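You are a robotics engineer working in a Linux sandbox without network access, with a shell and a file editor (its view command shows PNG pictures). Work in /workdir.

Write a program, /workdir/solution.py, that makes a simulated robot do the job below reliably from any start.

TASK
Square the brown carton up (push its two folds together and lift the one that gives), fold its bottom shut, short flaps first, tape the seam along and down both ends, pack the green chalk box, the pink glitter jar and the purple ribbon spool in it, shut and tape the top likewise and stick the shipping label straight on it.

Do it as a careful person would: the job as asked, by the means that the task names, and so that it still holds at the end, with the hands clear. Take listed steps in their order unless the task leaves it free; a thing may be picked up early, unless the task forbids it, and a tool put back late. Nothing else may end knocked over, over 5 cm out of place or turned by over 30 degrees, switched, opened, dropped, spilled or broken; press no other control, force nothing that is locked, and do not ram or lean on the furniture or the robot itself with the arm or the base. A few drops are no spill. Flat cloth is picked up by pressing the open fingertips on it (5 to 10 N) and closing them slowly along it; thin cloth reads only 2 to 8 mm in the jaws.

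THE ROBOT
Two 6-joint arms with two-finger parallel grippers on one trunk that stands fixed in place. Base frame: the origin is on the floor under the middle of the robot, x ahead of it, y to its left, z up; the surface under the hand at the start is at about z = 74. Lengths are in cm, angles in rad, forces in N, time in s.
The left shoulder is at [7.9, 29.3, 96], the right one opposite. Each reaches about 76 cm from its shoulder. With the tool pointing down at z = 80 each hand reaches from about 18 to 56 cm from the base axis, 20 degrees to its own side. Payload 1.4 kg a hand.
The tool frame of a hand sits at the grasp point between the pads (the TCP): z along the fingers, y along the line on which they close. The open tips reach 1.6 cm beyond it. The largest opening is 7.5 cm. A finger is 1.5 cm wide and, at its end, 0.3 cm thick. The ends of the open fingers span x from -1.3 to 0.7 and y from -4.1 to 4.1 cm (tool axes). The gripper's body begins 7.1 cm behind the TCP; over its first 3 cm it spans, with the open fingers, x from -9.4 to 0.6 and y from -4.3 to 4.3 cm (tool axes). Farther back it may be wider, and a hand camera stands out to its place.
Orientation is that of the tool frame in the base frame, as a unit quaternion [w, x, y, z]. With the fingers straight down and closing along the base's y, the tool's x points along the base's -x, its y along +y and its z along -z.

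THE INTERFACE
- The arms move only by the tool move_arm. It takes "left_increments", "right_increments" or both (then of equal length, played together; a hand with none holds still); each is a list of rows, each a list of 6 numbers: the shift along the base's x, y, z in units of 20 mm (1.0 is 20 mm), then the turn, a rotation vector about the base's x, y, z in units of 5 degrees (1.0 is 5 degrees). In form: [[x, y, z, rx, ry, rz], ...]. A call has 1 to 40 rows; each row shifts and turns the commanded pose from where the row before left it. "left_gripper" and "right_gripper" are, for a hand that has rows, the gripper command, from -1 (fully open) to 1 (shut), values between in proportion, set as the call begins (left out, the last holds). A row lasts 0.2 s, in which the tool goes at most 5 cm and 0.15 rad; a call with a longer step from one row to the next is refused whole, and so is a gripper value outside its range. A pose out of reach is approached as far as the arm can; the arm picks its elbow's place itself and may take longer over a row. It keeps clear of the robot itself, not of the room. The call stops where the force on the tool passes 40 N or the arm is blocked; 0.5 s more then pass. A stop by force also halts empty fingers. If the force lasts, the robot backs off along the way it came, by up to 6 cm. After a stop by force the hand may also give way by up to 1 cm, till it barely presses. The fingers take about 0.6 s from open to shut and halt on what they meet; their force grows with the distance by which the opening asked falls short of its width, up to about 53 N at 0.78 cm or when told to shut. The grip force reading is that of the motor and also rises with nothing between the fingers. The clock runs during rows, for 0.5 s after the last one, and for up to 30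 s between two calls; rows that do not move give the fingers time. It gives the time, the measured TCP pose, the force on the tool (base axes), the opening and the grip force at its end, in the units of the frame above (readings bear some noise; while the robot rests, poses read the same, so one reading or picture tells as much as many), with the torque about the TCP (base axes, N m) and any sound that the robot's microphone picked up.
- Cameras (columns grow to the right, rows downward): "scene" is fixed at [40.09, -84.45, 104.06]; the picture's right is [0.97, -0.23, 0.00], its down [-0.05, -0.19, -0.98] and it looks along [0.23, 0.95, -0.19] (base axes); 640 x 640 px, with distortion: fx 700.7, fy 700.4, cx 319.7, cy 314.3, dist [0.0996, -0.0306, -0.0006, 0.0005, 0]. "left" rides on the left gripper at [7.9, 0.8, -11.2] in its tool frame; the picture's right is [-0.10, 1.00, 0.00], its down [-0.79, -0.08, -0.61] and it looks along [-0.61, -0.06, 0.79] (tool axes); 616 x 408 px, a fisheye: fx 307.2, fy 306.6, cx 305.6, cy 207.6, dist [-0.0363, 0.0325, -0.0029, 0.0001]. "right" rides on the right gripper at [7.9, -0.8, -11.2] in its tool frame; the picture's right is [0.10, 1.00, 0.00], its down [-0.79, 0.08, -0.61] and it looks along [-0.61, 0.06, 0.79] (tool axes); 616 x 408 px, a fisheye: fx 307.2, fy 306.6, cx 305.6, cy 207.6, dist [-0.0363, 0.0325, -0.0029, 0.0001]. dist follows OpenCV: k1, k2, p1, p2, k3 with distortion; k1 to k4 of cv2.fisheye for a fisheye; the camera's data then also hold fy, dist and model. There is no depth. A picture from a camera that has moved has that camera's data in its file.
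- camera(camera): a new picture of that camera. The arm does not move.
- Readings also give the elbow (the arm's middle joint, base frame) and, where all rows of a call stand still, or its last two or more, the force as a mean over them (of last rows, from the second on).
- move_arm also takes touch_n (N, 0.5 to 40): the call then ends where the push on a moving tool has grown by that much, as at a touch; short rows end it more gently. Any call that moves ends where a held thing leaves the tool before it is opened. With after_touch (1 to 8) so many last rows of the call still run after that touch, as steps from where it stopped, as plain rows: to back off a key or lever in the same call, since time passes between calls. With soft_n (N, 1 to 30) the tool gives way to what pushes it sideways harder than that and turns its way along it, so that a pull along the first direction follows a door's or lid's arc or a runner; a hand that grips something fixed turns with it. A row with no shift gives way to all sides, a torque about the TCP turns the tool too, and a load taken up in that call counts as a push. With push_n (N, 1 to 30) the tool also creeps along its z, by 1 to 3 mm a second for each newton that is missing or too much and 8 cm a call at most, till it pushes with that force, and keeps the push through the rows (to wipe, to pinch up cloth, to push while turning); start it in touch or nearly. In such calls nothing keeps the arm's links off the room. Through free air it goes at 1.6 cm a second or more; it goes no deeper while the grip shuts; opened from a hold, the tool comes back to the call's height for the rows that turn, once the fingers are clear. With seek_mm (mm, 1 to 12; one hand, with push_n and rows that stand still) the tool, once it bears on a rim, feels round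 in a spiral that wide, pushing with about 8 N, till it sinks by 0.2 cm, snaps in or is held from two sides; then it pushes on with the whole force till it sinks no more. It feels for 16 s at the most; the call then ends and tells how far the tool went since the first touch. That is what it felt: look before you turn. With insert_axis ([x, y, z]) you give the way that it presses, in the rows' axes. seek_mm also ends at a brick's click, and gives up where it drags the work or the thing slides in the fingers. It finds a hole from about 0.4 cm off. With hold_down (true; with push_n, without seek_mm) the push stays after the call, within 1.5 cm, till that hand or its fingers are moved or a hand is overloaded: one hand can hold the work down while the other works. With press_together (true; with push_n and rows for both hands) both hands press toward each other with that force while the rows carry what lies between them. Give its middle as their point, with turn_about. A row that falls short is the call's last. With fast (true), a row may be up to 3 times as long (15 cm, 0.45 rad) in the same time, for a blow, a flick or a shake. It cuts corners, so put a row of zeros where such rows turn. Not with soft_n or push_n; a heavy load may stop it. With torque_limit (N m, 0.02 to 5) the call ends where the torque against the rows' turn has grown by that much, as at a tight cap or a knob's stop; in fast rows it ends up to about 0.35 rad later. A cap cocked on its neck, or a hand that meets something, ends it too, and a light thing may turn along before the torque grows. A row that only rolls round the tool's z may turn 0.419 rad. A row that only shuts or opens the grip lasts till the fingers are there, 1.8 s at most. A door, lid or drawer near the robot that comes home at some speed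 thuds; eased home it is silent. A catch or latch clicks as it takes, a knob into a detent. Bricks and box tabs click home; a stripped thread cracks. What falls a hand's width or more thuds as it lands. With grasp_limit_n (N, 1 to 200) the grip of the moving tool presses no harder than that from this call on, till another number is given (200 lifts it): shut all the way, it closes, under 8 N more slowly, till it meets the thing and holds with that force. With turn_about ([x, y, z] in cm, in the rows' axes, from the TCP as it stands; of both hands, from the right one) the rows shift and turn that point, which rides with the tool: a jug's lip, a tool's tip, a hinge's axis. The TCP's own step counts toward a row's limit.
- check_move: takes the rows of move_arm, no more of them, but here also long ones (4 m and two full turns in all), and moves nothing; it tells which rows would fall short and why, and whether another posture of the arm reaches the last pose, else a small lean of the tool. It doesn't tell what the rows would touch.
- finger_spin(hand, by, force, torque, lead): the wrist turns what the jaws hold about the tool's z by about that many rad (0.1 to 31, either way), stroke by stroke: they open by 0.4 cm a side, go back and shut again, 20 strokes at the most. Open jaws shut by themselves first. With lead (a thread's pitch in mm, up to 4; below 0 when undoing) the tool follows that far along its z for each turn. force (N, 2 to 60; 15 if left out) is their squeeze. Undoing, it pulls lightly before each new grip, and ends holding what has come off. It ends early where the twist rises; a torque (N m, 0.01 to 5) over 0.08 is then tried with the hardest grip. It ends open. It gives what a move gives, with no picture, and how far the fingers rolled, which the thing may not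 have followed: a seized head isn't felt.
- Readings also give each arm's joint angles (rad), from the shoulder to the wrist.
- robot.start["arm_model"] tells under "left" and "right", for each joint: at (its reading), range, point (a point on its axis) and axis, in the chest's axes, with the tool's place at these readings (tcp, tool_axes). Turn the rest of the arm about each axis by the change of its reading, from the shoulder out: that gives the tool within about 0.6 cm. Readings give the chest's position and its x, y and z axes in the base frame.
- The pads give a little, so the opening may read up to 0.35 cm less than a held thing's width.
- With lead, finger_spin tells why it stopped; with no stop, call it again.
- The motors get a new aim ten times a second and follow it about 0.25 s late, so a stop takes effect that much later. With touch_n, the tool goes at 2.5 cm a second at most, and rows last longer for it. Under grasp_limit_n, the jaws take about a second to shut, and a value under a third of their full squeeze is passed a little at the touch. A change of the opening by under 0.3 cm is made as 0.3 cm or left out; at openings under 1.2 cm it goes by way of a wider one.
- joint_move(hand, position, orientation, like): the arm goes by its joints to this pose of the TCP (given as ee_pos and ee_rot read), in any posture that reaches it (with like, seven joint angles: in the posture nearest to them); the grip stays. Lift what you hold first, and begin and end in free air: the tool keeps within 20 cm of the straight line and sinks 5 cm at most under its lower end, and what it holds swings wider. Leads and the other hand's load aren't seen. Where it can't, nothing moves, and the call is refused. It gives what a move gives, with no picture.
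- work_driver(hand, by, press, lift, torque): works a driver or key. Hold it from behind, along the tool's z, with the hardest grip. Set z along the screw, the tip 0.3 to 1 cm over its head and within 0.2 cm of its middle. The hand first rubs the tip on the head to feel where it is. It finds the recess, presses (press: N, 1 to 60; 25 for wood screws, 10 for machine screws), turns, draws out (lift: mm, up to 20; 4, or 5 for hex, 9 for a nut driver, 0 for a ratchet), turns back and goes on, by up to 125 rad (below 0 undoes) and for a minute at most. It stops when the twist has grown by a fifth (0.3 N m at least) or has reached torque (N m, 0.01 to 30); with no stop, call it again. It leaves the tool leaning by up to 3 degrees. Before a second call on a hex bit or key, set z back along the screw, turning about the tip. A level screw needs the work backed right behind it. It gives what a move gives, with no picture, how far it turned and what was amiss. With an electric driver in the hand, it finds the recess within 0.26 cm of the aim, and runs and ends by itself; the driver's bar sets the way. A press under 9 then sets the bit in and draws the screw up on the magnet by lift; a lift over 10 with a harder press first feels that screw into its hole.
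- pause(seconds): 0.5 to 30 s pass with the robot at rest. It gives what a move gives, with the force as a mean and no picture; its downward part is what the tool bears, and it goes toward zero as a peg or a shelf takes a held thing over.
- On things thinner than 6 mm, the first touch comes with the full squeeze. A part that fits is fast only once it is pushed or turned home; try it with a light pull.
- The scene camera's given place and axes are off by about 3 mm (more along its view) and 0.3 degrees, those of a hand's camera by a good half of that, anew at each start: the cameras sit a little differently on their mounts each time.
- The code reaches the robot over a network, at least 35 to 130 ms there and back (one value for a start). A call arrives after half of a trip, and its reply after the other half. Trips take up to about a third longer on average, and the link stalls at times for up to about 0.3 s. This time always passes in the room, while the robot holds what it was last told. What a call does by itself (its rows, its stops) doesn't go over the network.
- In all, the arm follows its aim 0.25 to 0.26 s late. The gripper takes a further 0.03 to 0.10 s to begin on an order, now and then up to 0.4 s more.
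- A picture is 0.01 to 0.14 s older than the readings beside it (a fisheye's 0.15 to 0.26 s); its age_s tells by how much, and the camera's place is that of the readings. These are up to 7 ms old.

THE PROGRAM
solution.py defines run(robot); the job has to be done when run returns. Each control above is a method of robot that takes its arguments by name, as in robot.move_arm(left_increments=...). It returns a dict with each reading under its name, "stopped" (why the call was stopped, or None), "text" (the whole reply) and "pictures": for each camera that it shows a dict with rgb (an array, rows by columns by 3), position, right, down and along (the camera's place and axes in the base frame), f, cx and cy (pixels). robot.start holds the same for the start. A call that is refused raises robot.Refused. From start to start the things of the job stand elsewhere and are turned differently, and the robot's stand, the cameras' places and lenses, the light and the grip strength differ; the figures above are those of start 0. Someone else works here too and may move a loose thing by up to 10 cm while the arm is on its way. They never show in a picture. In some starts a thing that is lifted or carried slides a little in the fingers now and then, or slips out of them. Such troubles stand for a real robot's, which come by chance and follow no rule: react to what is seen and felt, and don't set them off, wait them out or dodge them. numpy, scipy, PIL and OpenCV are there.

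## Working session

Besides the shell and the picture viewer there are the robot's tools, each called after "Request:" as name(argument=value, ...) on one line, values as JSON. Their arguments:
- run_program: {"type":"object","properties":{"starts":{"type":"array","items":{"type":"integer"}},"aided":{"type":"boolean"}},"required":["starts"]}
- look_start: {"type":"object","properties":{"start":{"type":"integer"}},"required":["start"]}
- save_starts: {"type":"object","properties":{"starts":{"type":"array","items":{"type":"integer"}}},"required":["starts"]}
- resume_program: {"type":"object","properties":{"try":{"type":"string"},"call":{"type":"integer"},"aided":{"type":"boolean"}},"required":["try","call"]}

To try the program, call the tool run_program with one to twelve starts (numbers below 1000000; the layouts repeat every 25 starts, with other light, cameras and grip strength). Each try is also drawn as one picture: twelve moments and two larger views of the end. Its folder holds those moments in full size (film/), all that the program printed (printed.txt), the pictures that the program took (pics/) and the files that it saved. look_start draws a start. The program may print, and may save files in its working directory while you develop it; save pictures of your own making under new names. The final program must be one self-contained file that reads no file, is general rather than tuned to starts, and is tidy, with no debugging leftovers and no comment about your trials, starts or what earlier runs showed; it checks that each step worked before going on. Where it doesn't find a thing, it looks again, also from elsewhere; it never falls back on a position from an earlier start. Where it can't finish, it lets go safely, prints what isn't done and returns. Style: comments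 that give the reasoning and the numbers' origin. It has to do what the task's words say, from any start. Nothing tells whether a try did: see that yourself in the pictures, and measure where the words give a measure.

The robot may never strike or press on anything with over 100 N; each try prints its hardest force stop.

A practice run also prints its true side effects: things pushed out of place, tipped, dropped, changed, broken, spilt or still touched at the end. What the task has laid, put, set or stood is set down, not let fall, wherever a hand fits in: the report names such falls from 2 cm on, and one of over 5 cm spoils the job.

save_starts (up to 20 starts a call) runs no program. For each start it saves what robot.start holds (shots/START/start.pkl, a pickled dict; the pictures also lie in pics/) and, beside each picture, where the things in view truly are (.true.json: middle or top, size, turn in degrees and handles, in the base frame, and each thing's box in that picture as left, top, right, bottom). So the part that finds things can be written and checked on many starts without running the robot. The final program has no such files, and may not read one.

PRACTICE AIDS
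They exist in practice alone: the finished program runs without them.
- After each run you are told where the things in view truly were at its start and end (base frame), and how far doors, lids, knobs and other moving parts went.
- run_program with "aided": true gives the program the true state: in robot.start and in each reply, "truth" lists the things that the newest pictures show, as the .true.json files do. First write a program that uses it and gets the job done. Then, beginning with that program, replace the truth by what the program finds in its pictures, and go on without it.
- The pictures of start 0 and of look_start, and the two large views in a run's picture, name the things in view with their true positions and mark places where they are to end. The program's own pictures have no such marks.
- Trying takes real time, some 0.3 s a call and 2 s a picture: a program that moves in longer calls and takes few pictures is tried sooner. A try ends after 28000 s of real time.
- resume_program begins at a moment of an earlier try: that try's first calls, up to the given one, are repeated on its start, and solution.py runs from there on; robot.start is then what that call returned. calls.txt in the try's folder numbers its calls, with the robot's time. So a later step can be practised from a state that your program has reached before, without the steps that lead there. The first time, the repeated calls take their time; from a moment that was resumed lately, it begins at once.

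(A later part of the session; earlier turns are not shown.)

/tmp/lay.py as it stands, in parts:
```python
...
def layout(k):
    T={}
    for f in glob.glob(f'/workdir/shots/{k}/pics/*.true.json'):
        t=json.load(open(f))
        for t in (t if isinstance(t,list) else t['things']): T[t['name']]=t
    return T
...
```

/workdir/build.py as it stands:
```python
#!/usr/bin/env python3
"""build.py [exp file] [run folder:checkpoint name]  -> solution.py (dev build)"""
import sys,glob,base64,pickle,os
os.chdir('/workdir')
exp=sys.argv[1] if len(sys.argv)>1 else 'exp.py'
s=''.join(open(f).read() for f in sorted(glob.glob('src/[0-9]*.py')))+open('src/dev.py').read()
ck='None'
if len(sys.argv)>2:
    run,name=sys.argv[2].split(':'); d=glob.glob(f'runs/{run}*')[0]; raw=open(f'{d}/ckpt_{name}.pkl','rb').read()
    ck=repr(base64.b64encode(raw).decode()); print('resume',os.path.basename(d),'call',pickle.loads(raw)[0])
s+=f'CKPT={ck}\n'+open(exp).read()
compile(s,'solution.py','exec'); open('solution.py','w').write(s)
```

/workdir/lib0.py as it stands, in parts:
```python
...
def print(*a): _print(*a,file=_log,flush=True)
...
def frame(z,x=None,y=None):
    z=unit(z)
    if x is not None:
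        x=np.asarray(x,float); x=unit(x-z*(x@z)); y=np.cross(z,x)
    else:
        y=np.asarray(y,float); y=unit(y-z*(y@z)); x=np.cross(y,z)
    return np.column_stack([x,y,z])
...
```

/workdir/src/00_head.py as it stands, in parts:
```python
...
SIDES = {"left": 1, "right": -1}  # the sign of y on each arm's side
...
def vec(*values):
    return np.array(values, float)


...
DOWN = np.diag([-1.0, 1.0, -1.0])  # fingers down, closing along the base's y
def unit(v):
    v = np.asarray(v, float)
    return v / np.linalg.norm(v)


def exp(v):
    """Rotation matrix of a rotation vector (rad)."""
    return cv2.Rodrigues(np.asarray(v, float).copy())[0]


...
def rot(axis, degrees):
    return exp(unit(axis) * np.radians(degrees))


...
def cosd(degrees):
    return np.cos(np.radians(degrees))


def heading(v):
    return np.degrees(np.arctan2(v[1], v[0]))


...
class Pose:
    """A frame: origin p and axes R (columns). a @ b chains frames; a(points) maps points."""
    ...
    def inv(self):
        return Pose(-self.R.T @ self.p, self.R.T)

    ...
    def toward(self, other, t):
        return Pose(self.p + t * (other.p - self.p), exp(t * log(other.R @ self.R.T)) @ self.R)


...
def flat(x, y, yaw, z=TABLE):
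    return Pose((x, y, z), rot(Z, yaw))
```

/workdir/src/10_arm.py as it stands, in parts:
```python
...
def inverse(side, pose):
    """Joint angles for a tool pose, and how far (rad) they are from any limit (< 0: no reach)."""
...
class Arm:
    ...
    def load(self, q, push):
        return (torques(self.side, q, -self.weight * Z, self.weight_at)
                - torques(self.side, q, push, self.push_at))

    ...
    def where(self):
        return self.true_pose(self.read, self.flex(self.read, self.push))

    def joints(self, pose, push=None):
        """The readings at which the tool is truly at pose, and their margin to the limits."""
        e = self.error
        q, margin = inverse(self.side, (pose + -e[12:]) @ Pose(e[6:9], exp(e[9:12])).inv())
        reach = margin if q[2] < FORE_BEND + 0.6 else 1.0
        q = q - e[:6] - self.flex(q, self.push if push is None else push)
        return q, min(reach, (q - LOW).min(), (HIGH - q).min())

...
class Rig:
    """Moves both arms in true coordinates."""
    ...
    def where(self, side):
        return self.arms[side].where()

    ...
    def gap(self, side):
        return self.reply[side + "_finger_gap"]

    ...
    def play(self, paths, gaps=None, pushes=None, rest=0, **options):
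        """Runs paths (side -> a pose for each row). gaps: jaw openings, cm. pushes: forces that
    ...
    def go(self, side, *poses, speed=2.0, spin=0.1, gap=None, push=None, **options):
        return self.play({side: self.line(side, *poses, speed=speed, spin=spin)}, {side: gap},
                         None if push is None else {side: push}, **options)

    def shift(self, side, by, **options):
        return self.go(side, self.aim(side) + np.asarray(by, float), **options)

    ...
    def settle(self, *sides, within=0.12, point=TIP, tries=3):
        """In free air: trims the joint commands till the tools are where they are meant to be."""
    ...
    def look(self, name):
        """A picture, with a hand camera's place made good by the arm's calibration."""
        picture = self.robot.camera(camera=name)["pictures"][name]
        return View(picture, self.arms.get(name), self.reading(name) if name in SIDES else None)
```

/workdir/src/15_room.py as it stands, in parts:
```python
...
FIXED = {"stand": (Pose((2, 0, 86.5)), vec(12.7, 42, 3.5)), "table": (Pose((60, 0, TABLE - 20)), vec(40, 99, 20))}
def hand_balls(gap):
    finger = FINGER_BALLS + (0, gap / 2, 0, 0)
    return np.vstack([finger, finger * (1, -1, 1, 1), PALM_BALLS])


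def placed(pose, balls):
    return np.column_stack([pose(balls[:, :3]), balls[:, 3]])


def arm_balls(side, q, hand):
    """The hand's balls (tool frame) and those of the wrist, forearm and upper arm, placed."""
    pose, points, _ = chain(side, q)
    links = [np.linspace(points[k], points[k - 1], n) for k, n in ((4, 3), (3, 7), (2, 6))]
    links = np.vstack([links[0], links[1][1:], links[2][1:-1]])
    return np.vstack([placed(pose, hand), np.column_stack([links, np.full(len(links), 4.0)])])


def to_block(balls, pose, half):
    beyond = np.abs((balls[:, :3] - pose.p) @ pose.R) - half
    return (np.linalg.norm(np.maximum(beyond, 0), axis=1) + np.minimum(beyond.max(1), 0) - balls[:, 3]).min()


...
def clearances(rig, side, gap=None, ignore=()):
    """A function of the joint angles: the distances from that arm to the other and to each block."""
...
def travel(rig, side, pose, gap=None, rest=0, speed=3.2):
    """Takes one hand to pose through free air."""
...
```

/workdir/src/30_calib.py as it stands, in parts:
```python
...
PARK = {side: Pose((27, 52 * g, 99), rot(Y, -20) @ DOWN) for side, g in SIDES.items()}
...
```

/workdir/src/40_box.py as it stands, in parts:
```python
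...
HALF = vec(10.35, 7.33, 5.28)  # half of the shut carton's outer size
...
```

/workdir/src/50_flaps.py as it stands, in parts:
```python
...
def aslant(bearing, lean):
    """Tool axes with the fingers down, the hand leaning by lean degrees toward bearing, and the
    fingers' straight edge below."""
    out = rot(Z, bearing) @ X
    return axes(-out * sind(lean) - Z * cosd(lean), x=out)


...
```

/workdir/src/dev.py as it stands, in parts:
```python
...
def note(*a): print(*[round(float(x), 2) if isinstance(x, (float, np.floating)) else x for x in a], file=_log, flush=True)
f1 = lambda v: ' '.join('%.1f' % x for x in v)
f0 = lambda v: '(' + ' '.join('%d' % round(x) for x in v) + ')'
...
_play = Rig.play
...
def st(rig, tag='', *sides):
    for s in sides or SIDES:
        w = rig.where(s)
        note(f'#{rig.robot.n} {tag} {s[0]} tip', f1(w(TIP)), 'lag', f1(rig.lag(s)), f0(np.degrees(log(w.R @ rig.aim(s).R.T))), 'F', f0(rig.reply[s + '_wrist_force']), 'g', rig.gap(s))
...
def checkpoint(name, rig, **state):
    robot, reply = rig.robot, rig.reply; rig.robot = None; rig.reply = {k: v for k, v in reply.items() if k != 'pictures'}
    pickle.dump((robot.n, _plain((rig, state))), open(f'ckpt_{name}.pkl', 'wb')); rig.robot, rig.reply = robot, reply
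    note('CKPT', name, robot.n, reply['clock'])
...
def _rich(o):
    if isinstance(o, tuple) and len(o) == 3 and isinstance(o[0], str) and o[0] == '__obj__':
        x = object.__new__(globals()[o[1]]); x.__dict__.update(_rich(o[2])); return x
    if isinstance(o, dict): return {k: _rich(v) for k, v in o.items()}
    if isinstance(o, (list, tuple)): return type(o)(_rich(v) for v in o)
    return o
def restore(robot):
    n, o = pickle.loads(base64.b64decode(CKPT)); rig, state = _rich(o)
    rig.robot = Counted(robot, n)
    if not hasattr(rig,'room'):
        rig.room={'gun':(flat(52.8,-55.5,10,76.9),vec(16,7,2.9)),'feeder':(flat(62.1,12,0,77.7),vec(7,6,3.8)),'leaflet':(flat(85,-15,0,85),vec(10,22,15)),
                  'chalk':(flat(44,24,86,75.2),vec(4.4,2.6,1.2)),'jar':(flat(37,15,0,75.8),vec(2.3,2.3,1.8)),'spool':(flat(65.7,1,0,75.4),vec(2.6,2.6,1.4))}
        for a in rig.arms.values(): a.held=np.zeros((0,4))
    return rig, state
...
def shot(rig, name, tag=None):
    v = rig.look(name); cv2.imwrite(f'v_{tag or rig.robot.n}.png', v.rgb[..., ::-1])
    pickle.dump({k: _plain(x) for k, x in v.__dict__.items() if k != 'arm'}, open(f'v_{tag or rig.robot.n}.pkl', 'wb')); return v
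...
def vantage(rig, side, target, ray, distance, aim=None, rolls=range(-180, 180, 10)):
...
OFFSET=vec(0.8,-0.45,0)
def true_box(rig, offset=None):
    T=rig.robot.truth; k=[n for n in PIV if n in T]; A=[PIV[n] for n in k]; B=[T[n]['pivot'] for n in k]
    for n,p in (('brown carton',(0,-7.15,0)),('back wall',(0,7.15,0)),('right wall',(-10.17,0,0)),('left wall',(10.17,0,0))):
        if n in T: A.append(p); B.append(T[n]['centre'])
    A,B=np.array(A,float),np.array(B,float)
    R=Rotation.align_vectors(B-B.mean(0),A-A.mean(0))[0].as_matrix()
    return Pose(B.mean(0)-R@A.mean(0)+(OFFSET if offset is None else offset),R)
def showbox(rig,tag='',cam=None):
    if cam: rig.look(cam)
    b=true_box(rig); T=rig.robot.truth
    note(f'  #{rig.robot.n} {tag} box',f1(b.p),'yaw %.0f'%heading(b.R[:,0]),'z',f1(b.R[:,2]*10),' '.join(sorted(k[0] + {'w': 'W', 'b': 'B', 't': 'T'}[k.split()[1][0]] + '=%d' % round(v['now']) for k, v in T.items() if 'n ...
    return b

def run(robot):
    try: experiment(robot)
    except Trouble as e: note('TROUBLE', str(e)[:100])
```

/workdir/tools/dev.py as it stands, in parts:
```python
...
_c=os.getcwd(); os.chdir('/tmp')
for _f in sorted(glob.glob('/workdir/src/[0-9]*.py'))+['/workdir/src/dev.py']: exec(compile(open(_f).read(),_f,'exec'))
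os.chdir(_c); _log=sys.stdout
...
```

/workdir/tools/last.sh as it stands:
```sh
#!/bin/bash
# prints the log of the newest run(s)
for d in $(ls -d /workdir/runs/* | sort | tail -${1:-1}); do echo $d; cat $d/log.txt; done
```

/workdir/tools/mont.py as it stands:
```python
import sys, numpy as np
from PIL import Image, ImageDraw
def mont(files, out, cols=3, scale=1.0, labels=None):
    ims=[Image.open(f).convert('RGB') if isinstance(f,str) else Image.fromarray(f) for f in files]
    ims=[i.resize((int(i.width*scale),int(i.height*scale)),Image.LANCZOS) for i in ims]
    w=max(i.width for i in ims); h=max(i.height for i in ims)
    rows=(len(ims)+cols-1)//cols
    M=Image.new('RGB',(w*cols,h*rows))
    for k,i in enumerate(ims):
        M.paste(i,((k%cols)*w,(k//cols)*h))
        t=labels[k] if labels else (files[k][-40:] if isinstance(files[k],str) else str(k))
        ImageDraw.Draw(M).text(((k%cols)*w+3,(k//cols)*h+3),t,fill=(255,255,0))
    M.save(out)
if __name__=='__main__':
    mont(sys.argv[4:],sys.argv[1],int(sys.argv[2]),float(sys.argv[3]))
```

```bash
cd /workdir; tools/last.sh | cut -c1-200
```

```text
/workdir/runs/057_start8
  #183  box 48.5 -13.0 86.1 yaw 139 z 0.0 -0.0 -10.0 bB=90 bT=2 fB=90 lB=90 lT=6 rB=90 rW=87
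#186 pose z 85.6 angle 0 tilt 0 yaw -0 ['10.2 -4.3 0.9', '-10.5 -4.5 0.9']
#187 pose z 85.6 angle 0 tilt -0 yaw -0 ['10.2 -4.2 1.0', '-10.5 -4.6 0.9']
#188 pose z 88.7 angle 14 tilt -2 yaw 1 ['10.1 -4.1 0.3', '-10.5 -4.5 0.9']
#189 pose z 91.8 angle 89 tilt -3 yaw 0 ['10.2 -5.3 -0.2', '-10.5 -4.5 0.4']
#190 pose z 91.8 angle 88 tilt -2 yaw -1 ['10.1 -5.2 -0.0', '-10.6 -4.5 0.3']
#191 pose z 85.5 angle 90 tilt -1 yaw -1 ['10.0 -4.6 0.3', '-10.7 -4.5 0.4']
#192 pose z 85.5 angle 90 tilt -1 yaw -1 ['10.5 -3.9 0.2', '-10.5 -4.1 0.4']
  #194  box 50.4 -11.8 81.4 yaw 131 z -7.6 -6.5 -0.0 bB=90 bT=1 fB=90 fT=1 lB=90 lT=6 rT=0 rW=87
CKPT lying 194 391.3
#197 pose z 81.7 angle 90 tilt -1 yaw -0 ['10.2 -0.2 3.9', '-10.7 0.3 4.1']
#198 pose z 81.7 angle 90 tilt -1 yaw -1 ['9.9 -0.0 4.1', '-10.8 0.2 4.1']
#199 pose z 84.4 angle 111 tilt -1 yaw -0 ['10.0 -0.1 4.1', '-10.7 0.2 4.0']
#200 pose z 87.2 angle -174 tilt -3 yaw -1 ['9.9 0.1 4.9', '-10.7 -0.3 4.0']
#201 pose z 87.2 angle -174 tilt -4 yaw -1 ['9.9 0.0 4.9', '-10.7 -0.3 4.0']
#202 pose z 83.0 angle 180 tilt 0 yaw -1 ['9.9 0.1 4.8', '-10.7 -0.2 4.0']
#203 pose z 83.0 angle 180 tilt 0 yaw -1 ['9.7 -0.1 5.1', '-10.6 -0.3 3.9']
  #205  box 48.6 -13.7 79.2 yaw 131 z 0.0 0.0 10.0 bB=90 bT=1 fT=1 lB=90 lT=6 rB=90 rT=0 rW=87
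CKPT upright 205 410.1
```

```bash
cd /workdir
cat > /tmp/s3.py <<'E'
exec(open('/workdir/tools/dev.py').read())
from scipy.optimize import minimize
W=flat(48,-14,132)
def walls(lean=1.5):
    out=[]
    for g in (1,-1):
        out+= [(Pose((10.17*g,0,5)),vec(.17,7.3,5)),(Pose((0,7.15*g,8.7)),vec(10,.17,8.7)),(Pose((10.17*g-.2*g,0,13.5)),vec(.17,6.7,3.4))]
    return out
WL=walls()
def pose(u,x,y,z): return Pose((x,y,z),exp(np.radians([u[1],u[2],0]))@rot(Z,u[0])@DOWN)
def score(side,u,x,y,z,hb,ik=True):
    P=pose(u,x,y,z); q,m=inverse(side,W@P)
    b=placed(W.inv(),arm_balls(side,q,hb)[:-8]) if ik else placed(P,hb)
    c=min(to_block(b,*w) for w in WL)
    return c,m
hb=hand_balls(5.6)
for z in (4.6,5.8):
  for side in SIDES:
    for y in (0,3):
      row=[]
      for x in (-6,-3,0,3,6):
        best=(-9,)
        for a in range(0,360,30):
            r=minimize(lambda u:-min(score(side,u,x,y,z,hb)[0],8*(score(side,u,x,y,z,hb)[1]-.05)),[a,0,0],method='Nelder-Mead',options=dict(maxfev=70,initial_simplex=np.array([a,0,0])+np.r_[[[0,0,0]],np.eye(3)*12]))
            if -r.fun>best[0]: best=(-r.fun,r.x)
        row.append('%4.1f'%best[0]+f0(best[1]))
      print(z,side,y,*row)
E
time python3 /tmp/s3.py; ls view | head -50
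```

```text
4.6 left 0 -0.0(277 -26 35) -0.0(276 -25 28) -0.0(275 -25 20) -0.0(93 24 14)  0.1(179 -6 20)
4.6 left 3  0.1(278 -9 34)  0.1(280 -9 30)  0.0(283 -9 21)  0.1(264 -9 14) -0.7(215 -2 12)
4.6 right 0  0.7(-3 4 26)  0.6(5 0 16) -0.0(269 -24 10)  0.1(177 1 11)  0.7(176 2 -26)
4.6 right 3  0.3(-27 14 27)  0.4(336 15 12)  0.0(259 -9 -1) -0.0(250 -9 -2)  0.2(195 16 -11)
5.8 left 0 -0.0(279 -26 40) -0.0(280 -25 29) -0.0(278 -25 22) -0.0(264 -25 16)  0.1(179 -4 20)
5.8 left 3  0.1(277 -10 38)  0.0(286 -10 29)  0.1(265 -9 26)  0.1(267 -9 13)  0.1(184 19 21)
5.8 right 0  1.4(-2 -2 24)  1.1(-2 0 14) -0.0(278 -25 18)  1.0(171 8 -15)  1.4(180 0 -22)
5.8 right 3  0.5(-20 19 5)  0.5(-21 18 8)  0.2(270 1 0)  0.3(204 15 -6)  0.5(199 19 -2)
a.png
b.png
real	0m28.696s
user	0m27.792s
sys	0m0.262s
```

```bash
cd /workdir; cat tools/lay.py; python3 - <<'E'
import sys; sys.path.insert(0,'tools')
from lay import layout
for k in range(25):
    L=layout(k); s=''
    for n in ('label feeder','green chalk box','pink glitter jar','purple ribbon spool'):
        t=L.get(n); s+=' %s'%n.split()[-1][:2]+('(%3.0f,%3.0f,%4.0f)'%(*t['centre'][:2],t['yaw']) if t else '(    none    )')
    g=[v for n,v in L.items() if 'gun' in n or 'dispenser' in n]
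    print('%2d'%k,s,[(round(v['centre'][0]),round(v['centre'][1]),round(v['yaw'])) for v in g][:1], [round(x) for x in L['brown carton']['centre'][:2]],round(L['brown carton']['yaw']))
E
```

```text
import json,glob
def layout(k):
    T={}
    for f in glob.glob(f'/workdir/shots/{k}/pics/*.true.json'):
        t=json.load(open(f))
        for t in (t if isinstance(t,list) else t['things']): T[t['name']]=t
    return T
if __name__=='__main__':
  for k in range(25):
    T=layout(k)
    g=lambda n: ' '.join('%d'%round(v) for v in T[n]['centre'][:2]+[T[n].get('yaw')]) if n in T else None
    print(k,'C',g('brown carton'),'|G',g('blue tape gun'),'|F',g('label feeder'),'|ch',g('green chalk box'),'|j',g('pink glitter jar'),'|s',g('purple ribbon spool'),[n for n in T if 'carton' not in n and n not in('blue tape gun','label feeder','green chalk box','pink glitter jar','purple ribbon spool','shipping label')])
 0  fe( 62, 18, -90) bo( 38, 12, -21) ja( 42, 25,-174) sp( 50, 12,  71) [] [56, -10] -179
 1  fe(    none    ) bo( 39, -4,  11) ja( 46,  6,-141) sp( 58,  2, 102) [(58, -40, 12)] [48, -21] 11
 2  fe(    none    ) bo( 67,  2, -16) ja( 50, 10,  68) sp( 53, 23,-170) [] [49, -12] -75
 3  fe(    none    ) bo( 45, 31,  19) ja( 52,  7, -33) sp( 39,  5, -56) [] [42, -13] -56
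 4  fe( 57, 18, -90) bo( 52,  4, -89) ja( 29, 22,  65) sp( 60,  7,-165) [] [44, -12] -110
 5  fe(    none    ) bo( 44,  6,-108) ja( 60, 12,-144) sp( 59, -4,-135) [] [48, -24] -59
 6  fe( 52, 20,-107) bo( 31,  1, -85) ja( 45,  3,-121) sp( 39, 14, -69) [] [46, -15] -60
 7  fe( 65, 21, -54) bo( 42, 16,  45) ja( 43,  3,  72) sp( 55, 35,-176) [] [48, -13] -67
 8  fe( 62, 12, -90) bo( 43, 24,  86) ja( 36, 15,-156) sp( 65,  2, -24) [] [47, -15] -90
 9  fe(    none    ) bo( 48, -1, -62) ja( 51, 20, 153) sp( 51, 11, 125) [] [50, -19] -76
10  fe(    none    ) bo( 49,  9, -13) ja( 36, 13,  70) sp( 43, 21, 109) [] [49, -19] -106
11  fe(    none    ) bo( 47,  2,  97) ja( 38, -6,-144) sp( 56, 16,-109) [] [51, -30] -106
12  fe(    none    ) bo( 42,  5,  95) ja( 57, 10,  72) sp( 50, 10,-180) [] [52, -14] -72
13  fe( 59, 28, -70) bo( 40, 16, -33) ja( 53, 13,  92) sp( 38, 30, -95) [] [49, -6] -96
14  fe(    none    ) bo( 34, 16, -81) ja( 36,  3, 148) sp( 44,  8, 171) [] [41, -16] -72
15  fe(    none    ) bo( 34, -4,-125) ja( 35, 11, -30) sp( 43,  7,-120) [] [54, -19] -120
16  fe( 61, 25, -99) bo( 48,  7, 154) ja( 43, 20, 144) sp( 61, -4,   5) [] [49, -19] -25Traceback (most recent call last):
  File "<stdin>", line 8, in <module>
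KeyError: 'brown carton'
```

```bash
cd /workdir; cat > /tmp/s4.py <<'E'
exec(open('/workdir/tools/dev.py').read())
from scipy.optimize import minimize
WL=[]
for g in (1,-1):
    WL+= [(Pose((11.0*g,0,8.45)),vec(1,9,8.45)),(Pose((0,8*g,8.65)),vec(12,1,8.65))]
def pose(u,x,y,z): return Pose((x,y,z),exp(np.radians([u[1],u[2],0]))@rot(Z,u[0])@DOWN)
hb=hand_balls(5.6)
def score(side,W,u,x,y,z):
    P=pose(u,x,y,z); q,m=inverse(side,W@P)
    b=placed(W.inv(),arm_balls(side,q,hb)[:-8])
    return min(to_block(b,*w) for w in WL),m
def best(side,W,x,y,z):
    b=(-9,)
    for a,t in ((0,18),(180,-18)):
        f=lambda u:(lambda c,m:-min(c,10*m)+0.002*abs(u[1]))(*score(side,W,u,x,y,z))
        r=minimize(f,[a,0,t],method='Nelder-Mead',options=dict(maxfev=90,initial_simplex=np.array([a,0,t])+np.r_[[[0,0,0]],np.eye(3)*8]))
        if -r.fun>b[0]: b=(-r.fun,r.x)
    return '%4.1f'%b[0]+f0(b[1])
for side,w in (('right',(48,-14,132)),('left',(48,-14,60)),('left',(44,-10,90)),('left',(44,-10,50)),('left',(42,-4,90)),('left',(42,-4,50)),('left',(42,2,90)),('left',(42,2,55)),('left',(42,10,70))):
    print(side,w,*[best(side,flat(*w),*t) for t in ((-5,0,6),(5,0,6),(3,1.5,6.6),(3,-1.5,6.6),(7,1.5,6),(-7,-1.5,6))])
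E
time python3 /tmp/s4.py
```

```text
right (48, -14, 132)  1.5(0 0 21)  1.5(180 0 -19)  1.2(186 12 -10)  1.4(177 -16 -13)  1.2(184 13 -18)  1.1(0 -14 21)
left (48, -14, 60)  0.1(-17 -17 27) -0.2(181 -19 0) -1.0(184 -12 19) -0.4(169 -19 10) -0.9(187 -12 14)  0.1(-10 -20 31)
left (44, -10, 90)  0.1(-18 -14 21)  0.3(178 -5 2) -0.4(177 4 9) -0.2(171 -5 11)  0.4(183 4 3) -1.0(-8 10 26)
left (44, -10, 50)  1.0(0 -6 23)  0.8(181 -9 -13) -0.1(201 -6 -4)  1.4(178 -16 -13) -0.1(182 -1 8)  1.1(4 -12 25)
left (42, -4, 90)  0.5(-17 -14 25)  1.1(180 -5 -15)  0.6(196 3 -4)  1.4(178 -16 -13)  1.0(184 10 -6) -0.1(-16 -22 26)
left (42, -4, 50)  1.5(0 0 21)  1.5(180 0 -21)  0.8(188 8 -6)  1.4(178 -16 -13)  0.9(182 10 -8)  1.2(5 -13 18)
left (42, 2, 90)  0.7(-13 -11 18)  1.5(180 0 -19)  1.0(187 10 -8)  1.4(178 -16 -13)  1.1(184 11 -16)  0.2(-12 -20 26)
left (42, 2, 55)  1.5(0 0 21)  1.5(180 0 -19)  1.3(184 14 -12)  1.4(177 -16 -13)  1.2(184 13 -19)  1.2(6 -13 18)
left (42, 10, 70)  1.5(0 0 21)  1.5(180 0 -19)  1.4(182 16 -13)  1.4(178 -16 -13)  1.2(185 13 -19)  1.2(5 -13 18)
real	0m4.925s
user	0m4.374s
sys	0m0.210s
```

```bash
cd /workdir; cat > /tmp/s5.py <<'E'
exec(open('/workdir/tools/dev.py').read())
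W=flat(48,-14,132); box=(W+8.65*Z,vec(10.35,7.33,8.65)); hb=hand_balls(7.5)
def ok(side,P):
    m=min(inverse(side,P)[1],inverse(side,P+5*Z)[1])
    if m<0.08: return 0
    b=arm_balls(side,inverse(side,P)[0],hb)[:-4]
    return min(to_block(b,*box),to_block(b,*FIXED['stand']))>1.5
for tilt in (-20,-12):
  print('tilt',tilt)
  for x in range(56,28,-3):
    print(x,' '.join('%2d'%sum(ok('right',Pose((x,y,77.5),aslant(b,tilt))) for b in range(0,360,10)) for y in range(18,-40,-3)))
  print('  ',' '.join('%2d'%abs(y) for y in range(18,-40,-3)))
print([b for b in range(0,360,10) if ok('right',Pose((41,6,77.5),aslant(b,-20)))])
E
time python3 /tmp/s5.py
```

```text
tilt -20
56  0  0  0  0  0  0  0  0  0  0  0  0  0  0  0  0  4  3  3  4
53  0  0  0  0  0  0  0  0  0  0  0  0  0  0  0  0  0  5  5  5
50  0  0  0  0  1  0  0  0  0  0  0  0  0  0  0  0  0  1  7  6
47  0  0  0  1  2  0  0  0  0  0  0  0  0  0  0  0  0  5  8  7
44  0  0  0  1  2  0  0  0  0  0  0  0  0  0  0  0  3 11 10 13
41  0  0  2  3  3  1  0  0  0  0  0  0  0  0  0  2  9 13 16 24
38  0  2  4  4  5  5  0  0  0  0  0  0  0  0  4  9 11 16 21 26
35  2  4  6  8  5  7  8  2  0  0  0  0  0  5  9 12 17 23 26 26
32  4  6  8 10 11  7  9 12  2  0  0  0  5 11 13 17 26 26 26 27
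29  2  3  7  9 11 12 11 13 12  7  6  8 12 15 18 27 27 27 27 27
   18 15 12  9  6  3  0  3  6  9 12 15 18 21 24 27 30 33 36 39
tilt -12
56  0  0  0  0  0  0  0  0  0  0  0  0  0  0  0  0  1  4  3  8
53  0  0  0  0  0  0  0  0  0  0  0  0  0  0  0  0  0  2  5  7
50  0  0  0  0  0  0  0  0  0  0  0  0  0  0  0  0  0  1  6 10
47  0  0  0  0  1  0  0  0  0  0  0  0  0  0  0  0  0  5 16 15
44  0  0  0  1  2  1  0  0  0  0  0  0  0  0  0  0  1  9 15 25
41  0  0  2  2  3  0  0  0  0  0  0  0  0  0  0  0  7 11 16 24
38  0  1  4  8  5  1  0  0  0  0  0  0  0  0  1  8 11 17 25 25
35  0  3  6  9 10  9  7  0  0  0  0  0  0  2  8 13 19 26 25 25
32  2  6  8 12 16 16 15  7  2  0  0  0  4 10 13 22 25 26 26 25
29  4  7 11 15 19 24 17 15 10  6  5  8 12 14 26 26 27 26 26 26
   18 15 12  9  6  3  0  3  6  9 12 15 18 21 24 27 30 33 36 39
[320, 330, 340]
real	0m4.395s
user	0m4.399s
sys	0m0.052s
```

```bash
cd /workdir; sed -i 's/for tilt in (-20,-12)/for tilt in (0,10)/; s/aslant(b,-20)/aslant(b,0)/; s/range(18,-40,-3)/range(21,-10,-3)/g' /tmp/s5.py; python3 /tmp/s5.py
```

```text
tilt 0
56  0  0  0  0  0  0  0  0  0  0  0
53  0  0  0  0  0  0  0  0  0  0  0
50  0  0  0  0  0  0  0  0  0  0  0
47  0  0  0  0  0  0  0  0  0  0  0
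44  0  0  0  0  0  2  1  0  0  0  0
41  0  0  0  0  3  2  0  0  0  0  0
38  0  0  0  3  8  5  6  0  0  0  0
35  0  0  1  8 15 23  9  4  0  0  0
32  0  0  4 11 24 24 24  8  6  2  0
29  0  2  9 17 23 24 24 24  9  8  5
   21 18 15 12  9  6  3  0  3  6  9
tilt 10
56  0  0  0  0  0  0  0  0  0  0  0
53  0  0  0  0  0  0  0  0  0  0  0
50  0  0  0  0  0  0  0  0  0  0  0
47  0  0  0  0  0  0  0  0  0  0  0
44  0  0  0  0  0  0  1  0  0  0  0
41  0  0  0  0  0  9  0  0  0  0  0
38  0  0  0  0 21 13  5  0  0  0  0
35  0  0  0 22 23 18 11  4  0  0  0
32  0  0  0 23 23 23 18 10  6  1  0
29  0  0 23 23 23 23 23 17 12  9  4
   21 18 15 12  9  6  3  0  3  6  9
[330, 340]
```

```bash
cd /workdir
cat > src/70_pack.py <<'E'


# ---------------------------------------------------------------- the things to pack
# Frame of each: origin under its middle, x along its length.

ITEMS = {"chalk box": vec(8.8, 5.2, 2.4), "glitter jar": vec(4.6, 4.6, 3.6), "ribbon spool": vec(5.2, 5.2, 2.8)}


def item_block(name, pose):
    return pose + ITEMS[name][2] / 2 * Z, ITEMS[name] / 2


def ease(rig, side, poses, gap=7.5, ignore=()):
    """How comfortably an arm takes all these poses: the least of its distance from things (cm)
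    and its joints' margin (tenths of a rad)."""
    distances, least = clearances(rig, side, gap, ignore), 9.0
    for pose in poses:
        q, margin = rig.arms[side].joints(pose)
        least = min(least, 10 * margin)
        if least > 0:
            least = min(least, distances(inverse(side, pose)[0]).min())
    return least


def carry_carton(rig, box, goal):
    """Pinches the near long flap of the open carton and takes the carton to goal, its far edge
    just trailing on the table. Both are frames on the table under its middle."""
    way = [box.toward(goal, t) for t in np.linspace(0, 1, 16)]
    grips = [Pose((0, 7.15, 15.2), aslant(bearing, lean)) for bearing in (0, 180) for lean in range(-20, 31, 10)]
    grip = max(grips, key=lambda grip: ease(rig, "right", [pose @ grip for pose in way[::5]], 5, ("carton",)))
    note('carry ease',ease(rig, "right", [pose @ grip for pose in way[::5]], 5, ("carton",)))
    travel(rig, "right", box @ grip + 6 * Z, gap=5.0)
    rig.go("right", box @ grip, speed=1.2)
    rig.grip("right", 0); st(rig,'pinch','right'); showbox(rig)
    rig.play({"right": [pose @ grip + 0.8 * Z for pose in way] + [goal @ grip]}); showbox(rig)
    rig.grip("right", 4.0)
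    rig.shift("right", 7 * Z)
    rig.room["carton"] = (goal + 8.7 * Z, vec(HALF[0], HALF[1], 8.7))


def item_grip(name, bearing, lean, along=0.0):
    """Tool pose, in a thing's frame, whose fingertips reach 1.5 cm down its sides."""
    return Pose((along * cosd(bearing), 0, ITEMS[name][2] - 1.5), aslant(bearing, lean)) @ Pose((0.3, 0, -1.6 + abs(lean) / 90))


def take_item(rig, name, item, grip):
    travel(rig, "left", item @ grip + 6 * Z, gap=7.5)
    rig.go("left", item @ grip + 2.5 * Z)
    rig.settle("left")
    rig.go("left", item @ grip, speed=0.6)
    rig.grip("left", 0, grasp_limit_n=20); st(rig,name,'left')
    del rig.room[name]
    rig.arms["left"].held = placed(grip.inv(), np.array([(x, 0, 1.5, 3.0) for x in np.array([-0.5, 0.5]) * (ITEMS[name][0] - 4.6)]))
    rig.shift("left", 6 * Z)


def let_go(rig, name, rise):
    rig.grip("left", ITEMS[name][1] + 0.9)
    rig.arms["left"].held = np.zeros((0, 4))
    rig.shift("left", rise * Z, speed=1.2)
E
cat > exp.py <<'E'
NAMES={'chalk box':'green chalk box','glitter jar':'pink glitter jar','ribbon spool':'purple ribbon spool'}
def titem(rig,name):
    t=rig.robot.truth[NAMES[name]]; return flat(t['centre'][0]+OFFSET[0],t['centre'][1]+OFFSET[1],t['yaw'])
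def experiment(robot):
    rig,S=restore(robot); b=showbox(rig,'','scene'); A=flat(*b.p[:2],heading(b.R[:,0]))
    for k in ('chalk','jar','spool'): del rig.room[k]
    I={n:titem(rig,n) for n in ITEMS}
    for n in ITEMS: rig.room[n]=item_block(n,I[n])
    rig.room['carton']=(A+8.7*Z,vec(HALF[0],HALF[1],8.7))
    for tag,t,ray,d in (('items',vec(40,19,75),vec(.3,-.1,-1),22),('spool',I['ribbon spool'].p,vec(1,-.7,-.9),18),('label',vec(57,12,81),vec(1,-.3,-.7),18),('label2',vec(57,12,81),vec(.6,-1,-.25),18)):
        p=vantage(rig,'left',t,unit(ray),d); travel(rig,'left',p,gap=7.5,rest=2); shot(rig,'left',tag)
    # spool nearer
    n='ribbon spool'; P=flat(44,14,0)
    best=max(((ease(rig,'left',[I[n]@item_grip(n,b,l),I[n]@item_grip(n,b,l)+6*Z],ignore=(n,'table'))-l/40,b,l) for b in range(0,360,15) for l in range(0,46,5))); note(best)
    g=item_grip(n,*best[1:]); take_item(rig,n,I[n],g)
    P=flat(45,12,165-best[1]); travel(rig,'left',P@g+4*Z); rig.go('left',P@g+0.2*Z,speed=.6); let_go(rig,n,6)
    rig.look('scene'); note(rig.robot.truth.get(NAMES[n])); rig.room[n]=item_block(n,P)
    travel(rig,'left',PARK['left'])
    carry_carton(rig,A,flat(42,-4,50)); travel(rig,'right',PARK['right']); showbox(rig,'','scene')
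    checkpoint('packing',rig,**S)
E
./build.py exp.py 057:upright
```

```text
resume 057_start8 call 205
```

Request:
resume_program(try="057_start8", call=205, aided=true)

```text
start 8: the program ran to its end; ended at 434 s after 13 calls; force stops 0; side effects: prize label is still touched; picture: runs/058_start8/film.png
truly, at the start (base frame, cm): brown carton middle [47.0, -15.0, 74.2], turned -90.0 degrees; green chalk box middle [43.2, 24.5, 75.2], turned 86.0 degrees; brown carton inside top [42.5, -15.0, 81.3], turned -90.0 degrees; pink glitter jar middle [36.2, 15.4, 75.8], turned -156.0 degrees; purple ribbon spool middle [64.9, 1.5, 75.4], turned -24.0 degrees; shipping label middle [58.8, 12.5, 81.5], turned -90.0 degrees; brown carton left bottom flap middle [38.8, -12.0, 74.8], turned to 0.0 degrees (shut 90.0, open 0.0); brown carton front bottom flap middle [38.4, -15.0, 74.2], turned to 0.0 degrees (shut 90.0, open 0.0); brown carton left wall middle [47.0, -12.0, 74.8], turned to 2.0 degrees (shut 90.0, open 0.0); brown carton back bottom flap middle [38.4, -29.0, 75.1], turned to 0.0 degrees (shut 90.0, open 0.0); brown carton back wall middle [47.0, -29.0, 75.1], turned to 178.0 degrees (shut 90.0, open 0.0); brown carton left top flap middle [55.2, -12.0, 74.8], turned to 0.0 degrees (shut 90.0, open 0.0); label feeder middle [62.1, 12.5, 77.7], turned -90.0 degrees; brown carton front top flap middle [55.6, -15.0, 74.2], turned to 0.0 degrees (shut 90.0, open 0.0); brown carton back top flap middle [55.6, -29.0, 75.1], turned to 0.0 degrees (shut 90.0, open 0.0)
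truly, at the end (base frame, cm): brown carton middle [53.1, -8.4, 79.2], turned -50.0 degrees; green chalk box middle [43.2, 24.5, 75.2], turned 86.0 degrees; brown carton inside top [47.6, -13.0, 74.8], turned -50.0 degrees; pink glitter jar middle [36.2, 15.4, 75.8], turned -156.0 degrees; purple ribbon spool middle [64.9, 1.5, 75.4], turned -24.0 degrees; shipping label middle [58.8, 12.5, 81.5], turned -90.0 degrees; brown carton right top flap middle [54.3, -21.1, 87.5], turned to -0.0 degrees (shut 90.0, open 0.0); brown carton right wall middle [54.3, -21.1, 79.2], turned to 87.3 degrees (shut 90.0, open 0.0); label feeder middle [62.1, 12.5, 77.7], turned -90.0 degrees; brown carton right bottom flap middle [51.9, -18.5, 74.6], turned to 89.9 degrees (shut 90.0, open 0.0); brown carton front top flap middle [53.0, -8.5, 87.9], turned to 1.1 degrees (shut 90.0, open 0.0); brown carton back top flap middle [42.5, -18.1, 87.9], turned to 1.1 degrees (shut 90.0, open 0.0); brown carton back wall middle [42.5, -18.1, 79.2], turned to 92.7 degrees (shut 90.0, open 0.0); brown carton back bottom flap middle [45.2, -15.8, 74.2], turned to 90.1 degrees (shut 90.0, open 0.0); brown carton front bottom flap middle [50.4, -10.7, 74.2], turned to 90.2 degrees (shut 90.0, open 0.0); brown carton left bottom flap middle [43.7, -8.1, 74.6], turned to 89.9 degrees (shut 90.0, open 0.0)
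truly, parts that move: brown carton left bottom flap turns from 90 (shut) to 0 (open) degrees: 0 at the start, 0 to 90 on the way, 89.9 at the end; brown carton front bottom flap turns from 90 (shut) to 0 (open) degrees: 0 at the start, 0 to 90.3 on the way, 90.2 at the end; brown carton left wall turns from 90 (shut) to 0 (open) degrees: 2 at the start, 2 to 87.3 on the way, 87.3 at the end; brown carton back bottom flap turns from 90 (shut) to 0 (open) degrees: 0 at the start, 0 to 90.3 on the way, 90.1 at the end; brown carton back wall turns from 90 (shut) to 0 (open) degrees: 178 at the start, 92.7 to 178 on the way, 92.7 at the end; brown carton left top flap turns from 90 (shut) to 0 (open) degrees: 0 at the start, 0 to 6.2 on the way, 6.2 at the end; brown carton front top flap turns from 90 (shut) to 0 (open) degrees: 0 at the start, 0 to 1.1 on the way, 1.1 at the end; brown carton back top flap turns from 90 (shut) to 0 (open) degrees: 0 at the start, 0 to 1.6 on the way, 1.1 at the end
```

```bash
cd /workdir; tools/last.sh | cut -c1-300; d=$(ls -d runs/* | tail -1); python3 tools/mont.py view/a.png 2 1 $d/v_items.png $d/v_spool.png $d/v_label.png $d/v_label2.png
```

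```text
/workdir/runs/058_start8
  #206  box 48.6 -13.7 79.2 yaw 131 z 0.0 0.0 10.0 bB=90 bT=1 fT=1 lB=90 lT=6 rB=90 rT=0 rW=87
!! no vantage left [65.7   1.05 74.  ] [ 0.66 -0.46 -0.59] -0.08
  !! margin 208 left -0.05 [ 0.55  1.51  0.23  0.9   1.79 -0.59]
  !! margin 210 left -0.05 [ 0.55  1.46  0.23  0.9   1.79 -0.59]
(np.float64(-1.5909621170724364), 150, 45)
  !! margin 214 left -0.04 [ 0.36  1.45  0.23  0.84  1.18 -0.41]
  !! margin 215 left -0.03 [ 0.37  1.48  0.23  0.8   1.18 -0.41]
  STOP 218 stopped in row 5 (left hand): the arm was blocked (hand on something outside); the commanded pose is now the measured one
TROUBLE stopped in row 5 (left hand): the arm was blocked (hand on something outside); the commanded pose is
```

View /workdir/view/a.png

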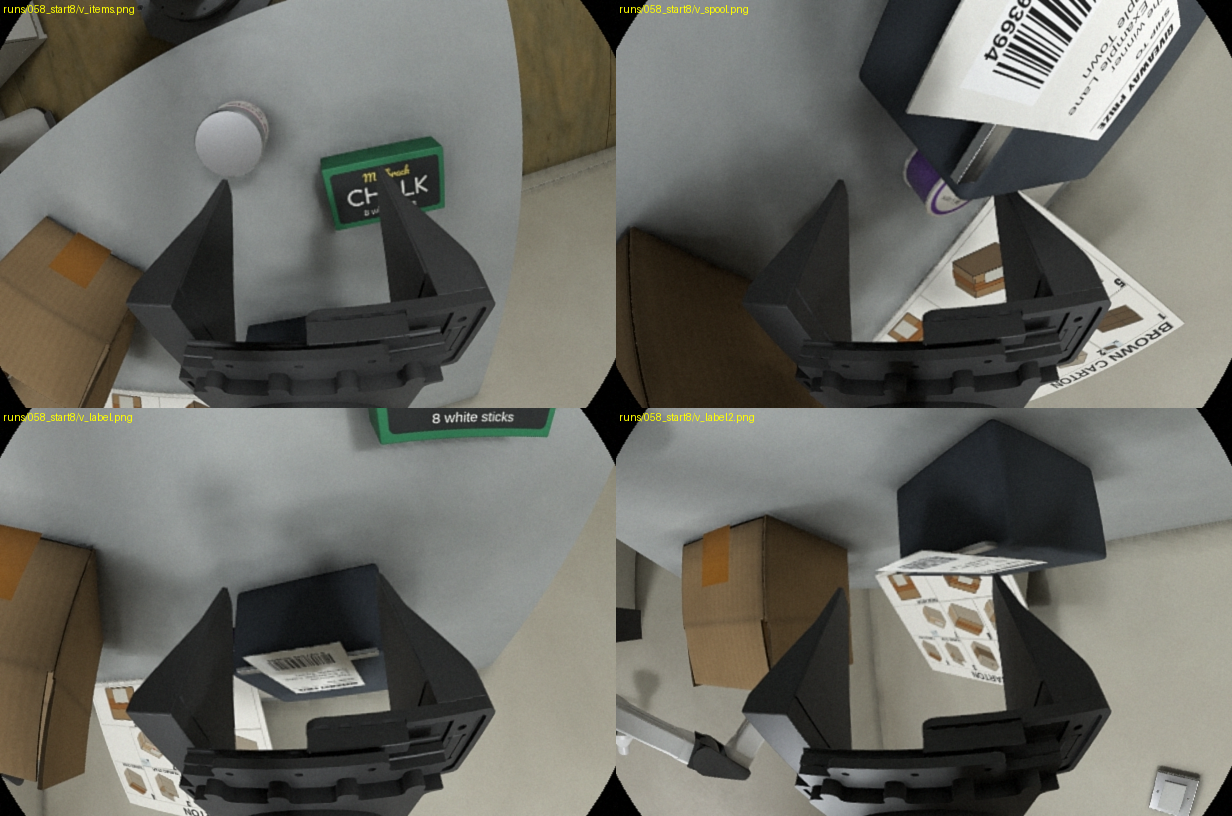

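```bash
cd /workdir
cat > tools/dry.py <<'E'
exec(open('/workdir/tools/dev.py').read())
class Fake:
    n=0; truth={}
    def pause(s,**k): return {}
LOGGED=[]
def _dry_send(self,told,gaps=None,**o):
    for s in told:
        a=self.arms[s]; a.read=a.joints(a.aim)[0]
        if gaps and gaps.get(s) is not None: self.reply[s+'_finger_gap']=gaps[s]
    self.robot.n+=1
Rig.send=_dry_send
def _dry_play(self,paths,gaps=None,*a,**o):
    out=''
    for s,P in paths.items():
        m=min(self.arms[s].joints(p)[1] for p in P); d=clearances(self,s,(gaps or {}).get(s))
        D=np.min([d(inverse(s,p)[0]) for p in P[::2]+P[-1:]],0); names=['ahead','arm']+list({**FIXED,**self.room})
        bad=[f'{n}={v:.1f}' for n,v in zip(names,D) if v<DRY_MIN[0] and n not in DRY_IGNORE]
        if m<0.05 or bad: out+=f' {s[0]} m={m:.2f} '+' '.join(bad)
    if out:
        import inspect; f=[x for x in inspect.stack()[1:6] if x.function not in('go','shift','grip','travel','_dry_play')][0]
        print(f'  dry#{self.robot.n} {f.function}:{f.lineno}',out)
    return _play(self,paths,gaps,*a,**o)
DRY_MIN=[0.5]; DRY_IGNORE={'table'}
Rig.play=_dry_play
def dry_rig(ck):
    run,name=ck.split(':'); n,o=pickle.load(open(glob.glob(f'/workdir/runs/{run}*')[0]+f'/ckpt_{name}.pkl','rb')); rig,S=_rich(o)
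    rig.robot=Fake(); rig.robot.truth={t['name'].replace('brown carton ',''):t for t in rig.reply.get('truth',[])}
    return rig,S
def st(*a,**k): pass
def showbox(*a,**k): pass
def checkpoint(*a,**k): pass
E
python3 - <<'E'
s=open('/workdir/src/70_pack.py').read()
s+='''

def pack_item(rig, name, item, box, place):
    """Takes a thing and sets it down in the open carton. The hand with its camera is longer than
    the carton, so it leans away from the camera, which then clears the flaps. place: the TCP,
    the bearing of the camera and the lean, in the carton's frame."""
    grips = [item_grip(name, bearing, lean, 2.0 * (name == "chalk box")) for bearing in range(0, 360, 180 if name == "chalk box" else 20)
             for lean in (-20, -10, 0, 10)]
    scores = [min(ease(rig, "left", [item @ grip, item @ grip + 6 * Z], ignore=(name, "table")), 1.5) + 0.5 * grip.R[2, 0] * -1 for grip in grips]
    grip = grips[int(np.argmax(scores))]; note(name,max(scores),grip.R[:,2])
    take_item(rig, name, item, grip)
    inside = box @ place
    travel(rig, "left", inside + 16 * Z)
    rig.go("left", inside + 10 * Z); st(rig,'over','left'); showbox(rig)
    rig.settle("left")
    rig.go("left", inside, speed=0.8); st(rig,'in','left'); showbox(rig); showitem(rig,name)
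    let_go(rig, name, 14); showbox(rig); showitem(rig,name)
'''
open('/workdir/src/70_pack.py','w').write(s)
s=open('/workdir/src/dev.py').read()
s=s.replace("def run(robot):",'''NAMES={'chalk box':'green chalk box','glitter jar':'pink glitter jar','ribbon spool':'purple ribbon spool'}
def titem(rig,name):
    t=rig.robot.truth[NAMES[name]]; return flat(t['centre'][0]+OFFSET[0],t['centre'][1]+OFFSET[1],t['yaw'])
def showitem(rig,name):
    t=rig.robot.truth.get(NAMES[name])
    if t: note('   ',name,'in box',f1(true_box(rig).inv()(vec(*t['centre'])+OFFSET)+5.2*Z),'tilt',t.get('tilt'),'in hand',f1(rig.where('left').inv()(vec(*t['centre'])+OFFSET)))

def run(robot):''')
open('/workdir/src/dev.py','w').write(s)
E
cat > exp.py <<'E'
def body(rig,A,I):
    for k in ('chalk','jar','spool'): del rig.room[k]
    for n in ITEMS: rig.room[n]=item_block(n,I[n])
    rig.room['carton']=(A+8.7*Z,vec(HALF[0],HALF[1],8.7))
    travel(rig,'left',PARK['left']); B=flat(42,-4,50)
    carry_carton(rig,A,B); travel(rig,'right',PARK['right']); b=showbox(rig,'','scene')
    if b: B=flat(*b.p[:2],heading(b.R[:,0]))
    checkpoint('packing',rig)
    def place(x,y,z,a,s,t): return Pose((x,y,z),exp(np.radians([s,t,0]))@rot(Z,a)@DOWN)
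    pack_item(rig,'chalk box',I['chalk box'],B,place(-6,0,5.6,0,0,22))
    pack_item(rig,'glitter jar',I['glitter jar'],B,place(3.3,-1.5,6.2,178,-14,-15))
    n='ribbon spool'
    best=max(((ease(rig,'left',[I[n]@item_grip(n,b,l),I[n]@item_grip(n,b,l)+6*Z],ignore=(n,'table'))-l/400,b,l) for b in range(0,360,10) for l in range(30,56,5))); note(best)
    checkpoint('packed',rig)
def experiment(robot):
    rig,S=restore(robot); b=showbox(rig,'','scene'); body(rig,flat(*b.p[:2],heading(b.R[:,0])),{n:titem(rig,n) for n in ITEMS})
E
cat > /tmp/d.py <<'E'
exec(open('/workdir/tools/dry.py').read()); exec(open('/workdir/exp.py').read())
def showitem(*a): pass
rig,S=dry_rig('057:upright')
body(rig,flat(48.6,-13.7,131),{'chalk box':flat(44,24,86),'glitter jar':flat(37,15,0),'ribbon spool':flat(65.7,1,0)})
E
python3 /tmp/d.py
```

```text
carry ease 0.96
  dry#2 carry_carton:33  r m=0.10 carton=-3.3
  dry#3 carry_carton:34  r m=0.10 carton=-3.3
  dry#4 carry_carton:35  r m=0.10 carton=-2.3
  dry#6 carry_carton:37  r m=-0.23 
  dry#7 body:6  r m=-0.23 
chalk box 1.59 [-0.17  0.   -0.98]
  dry#13 pack_item:73  l m=-0.30 carton=-2.1
  dry#14 pack_item:74  l m=-0.13 carton=-8.0
  dry#15 pack_item:76  l m=0.10 carton=-10.3
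  dry#16 let_go:58  l m=0.39 carton=-8.4
  dry#17 let_go:60  l m=-0.16 carton=-8.2
glitter jar 1.59 [ 0.16  0.06 -0.98]
  dry#18 take_item:47  l m=-0.16 
  dry#20 take_item:50  l m=0.90 glitter jar=0.4
  dry#21 take_item:51  l m=0.97 glitter jar=0.4
  dry#23 pack_item:73  l m=0.18 carton=-0.2
  dry#24 pack_item:74  l m=0.27 carton=-6.2
  dry#25 pack_item:76  l m=0.45 carton=-8.3
  dry#26 let_go:58  l m=0.61 carton=-7.3
  dry#27 let_go:60  l m=0.27 carton=-6.8
(np.float64(-0.39289204153938045), 110, 55)
```

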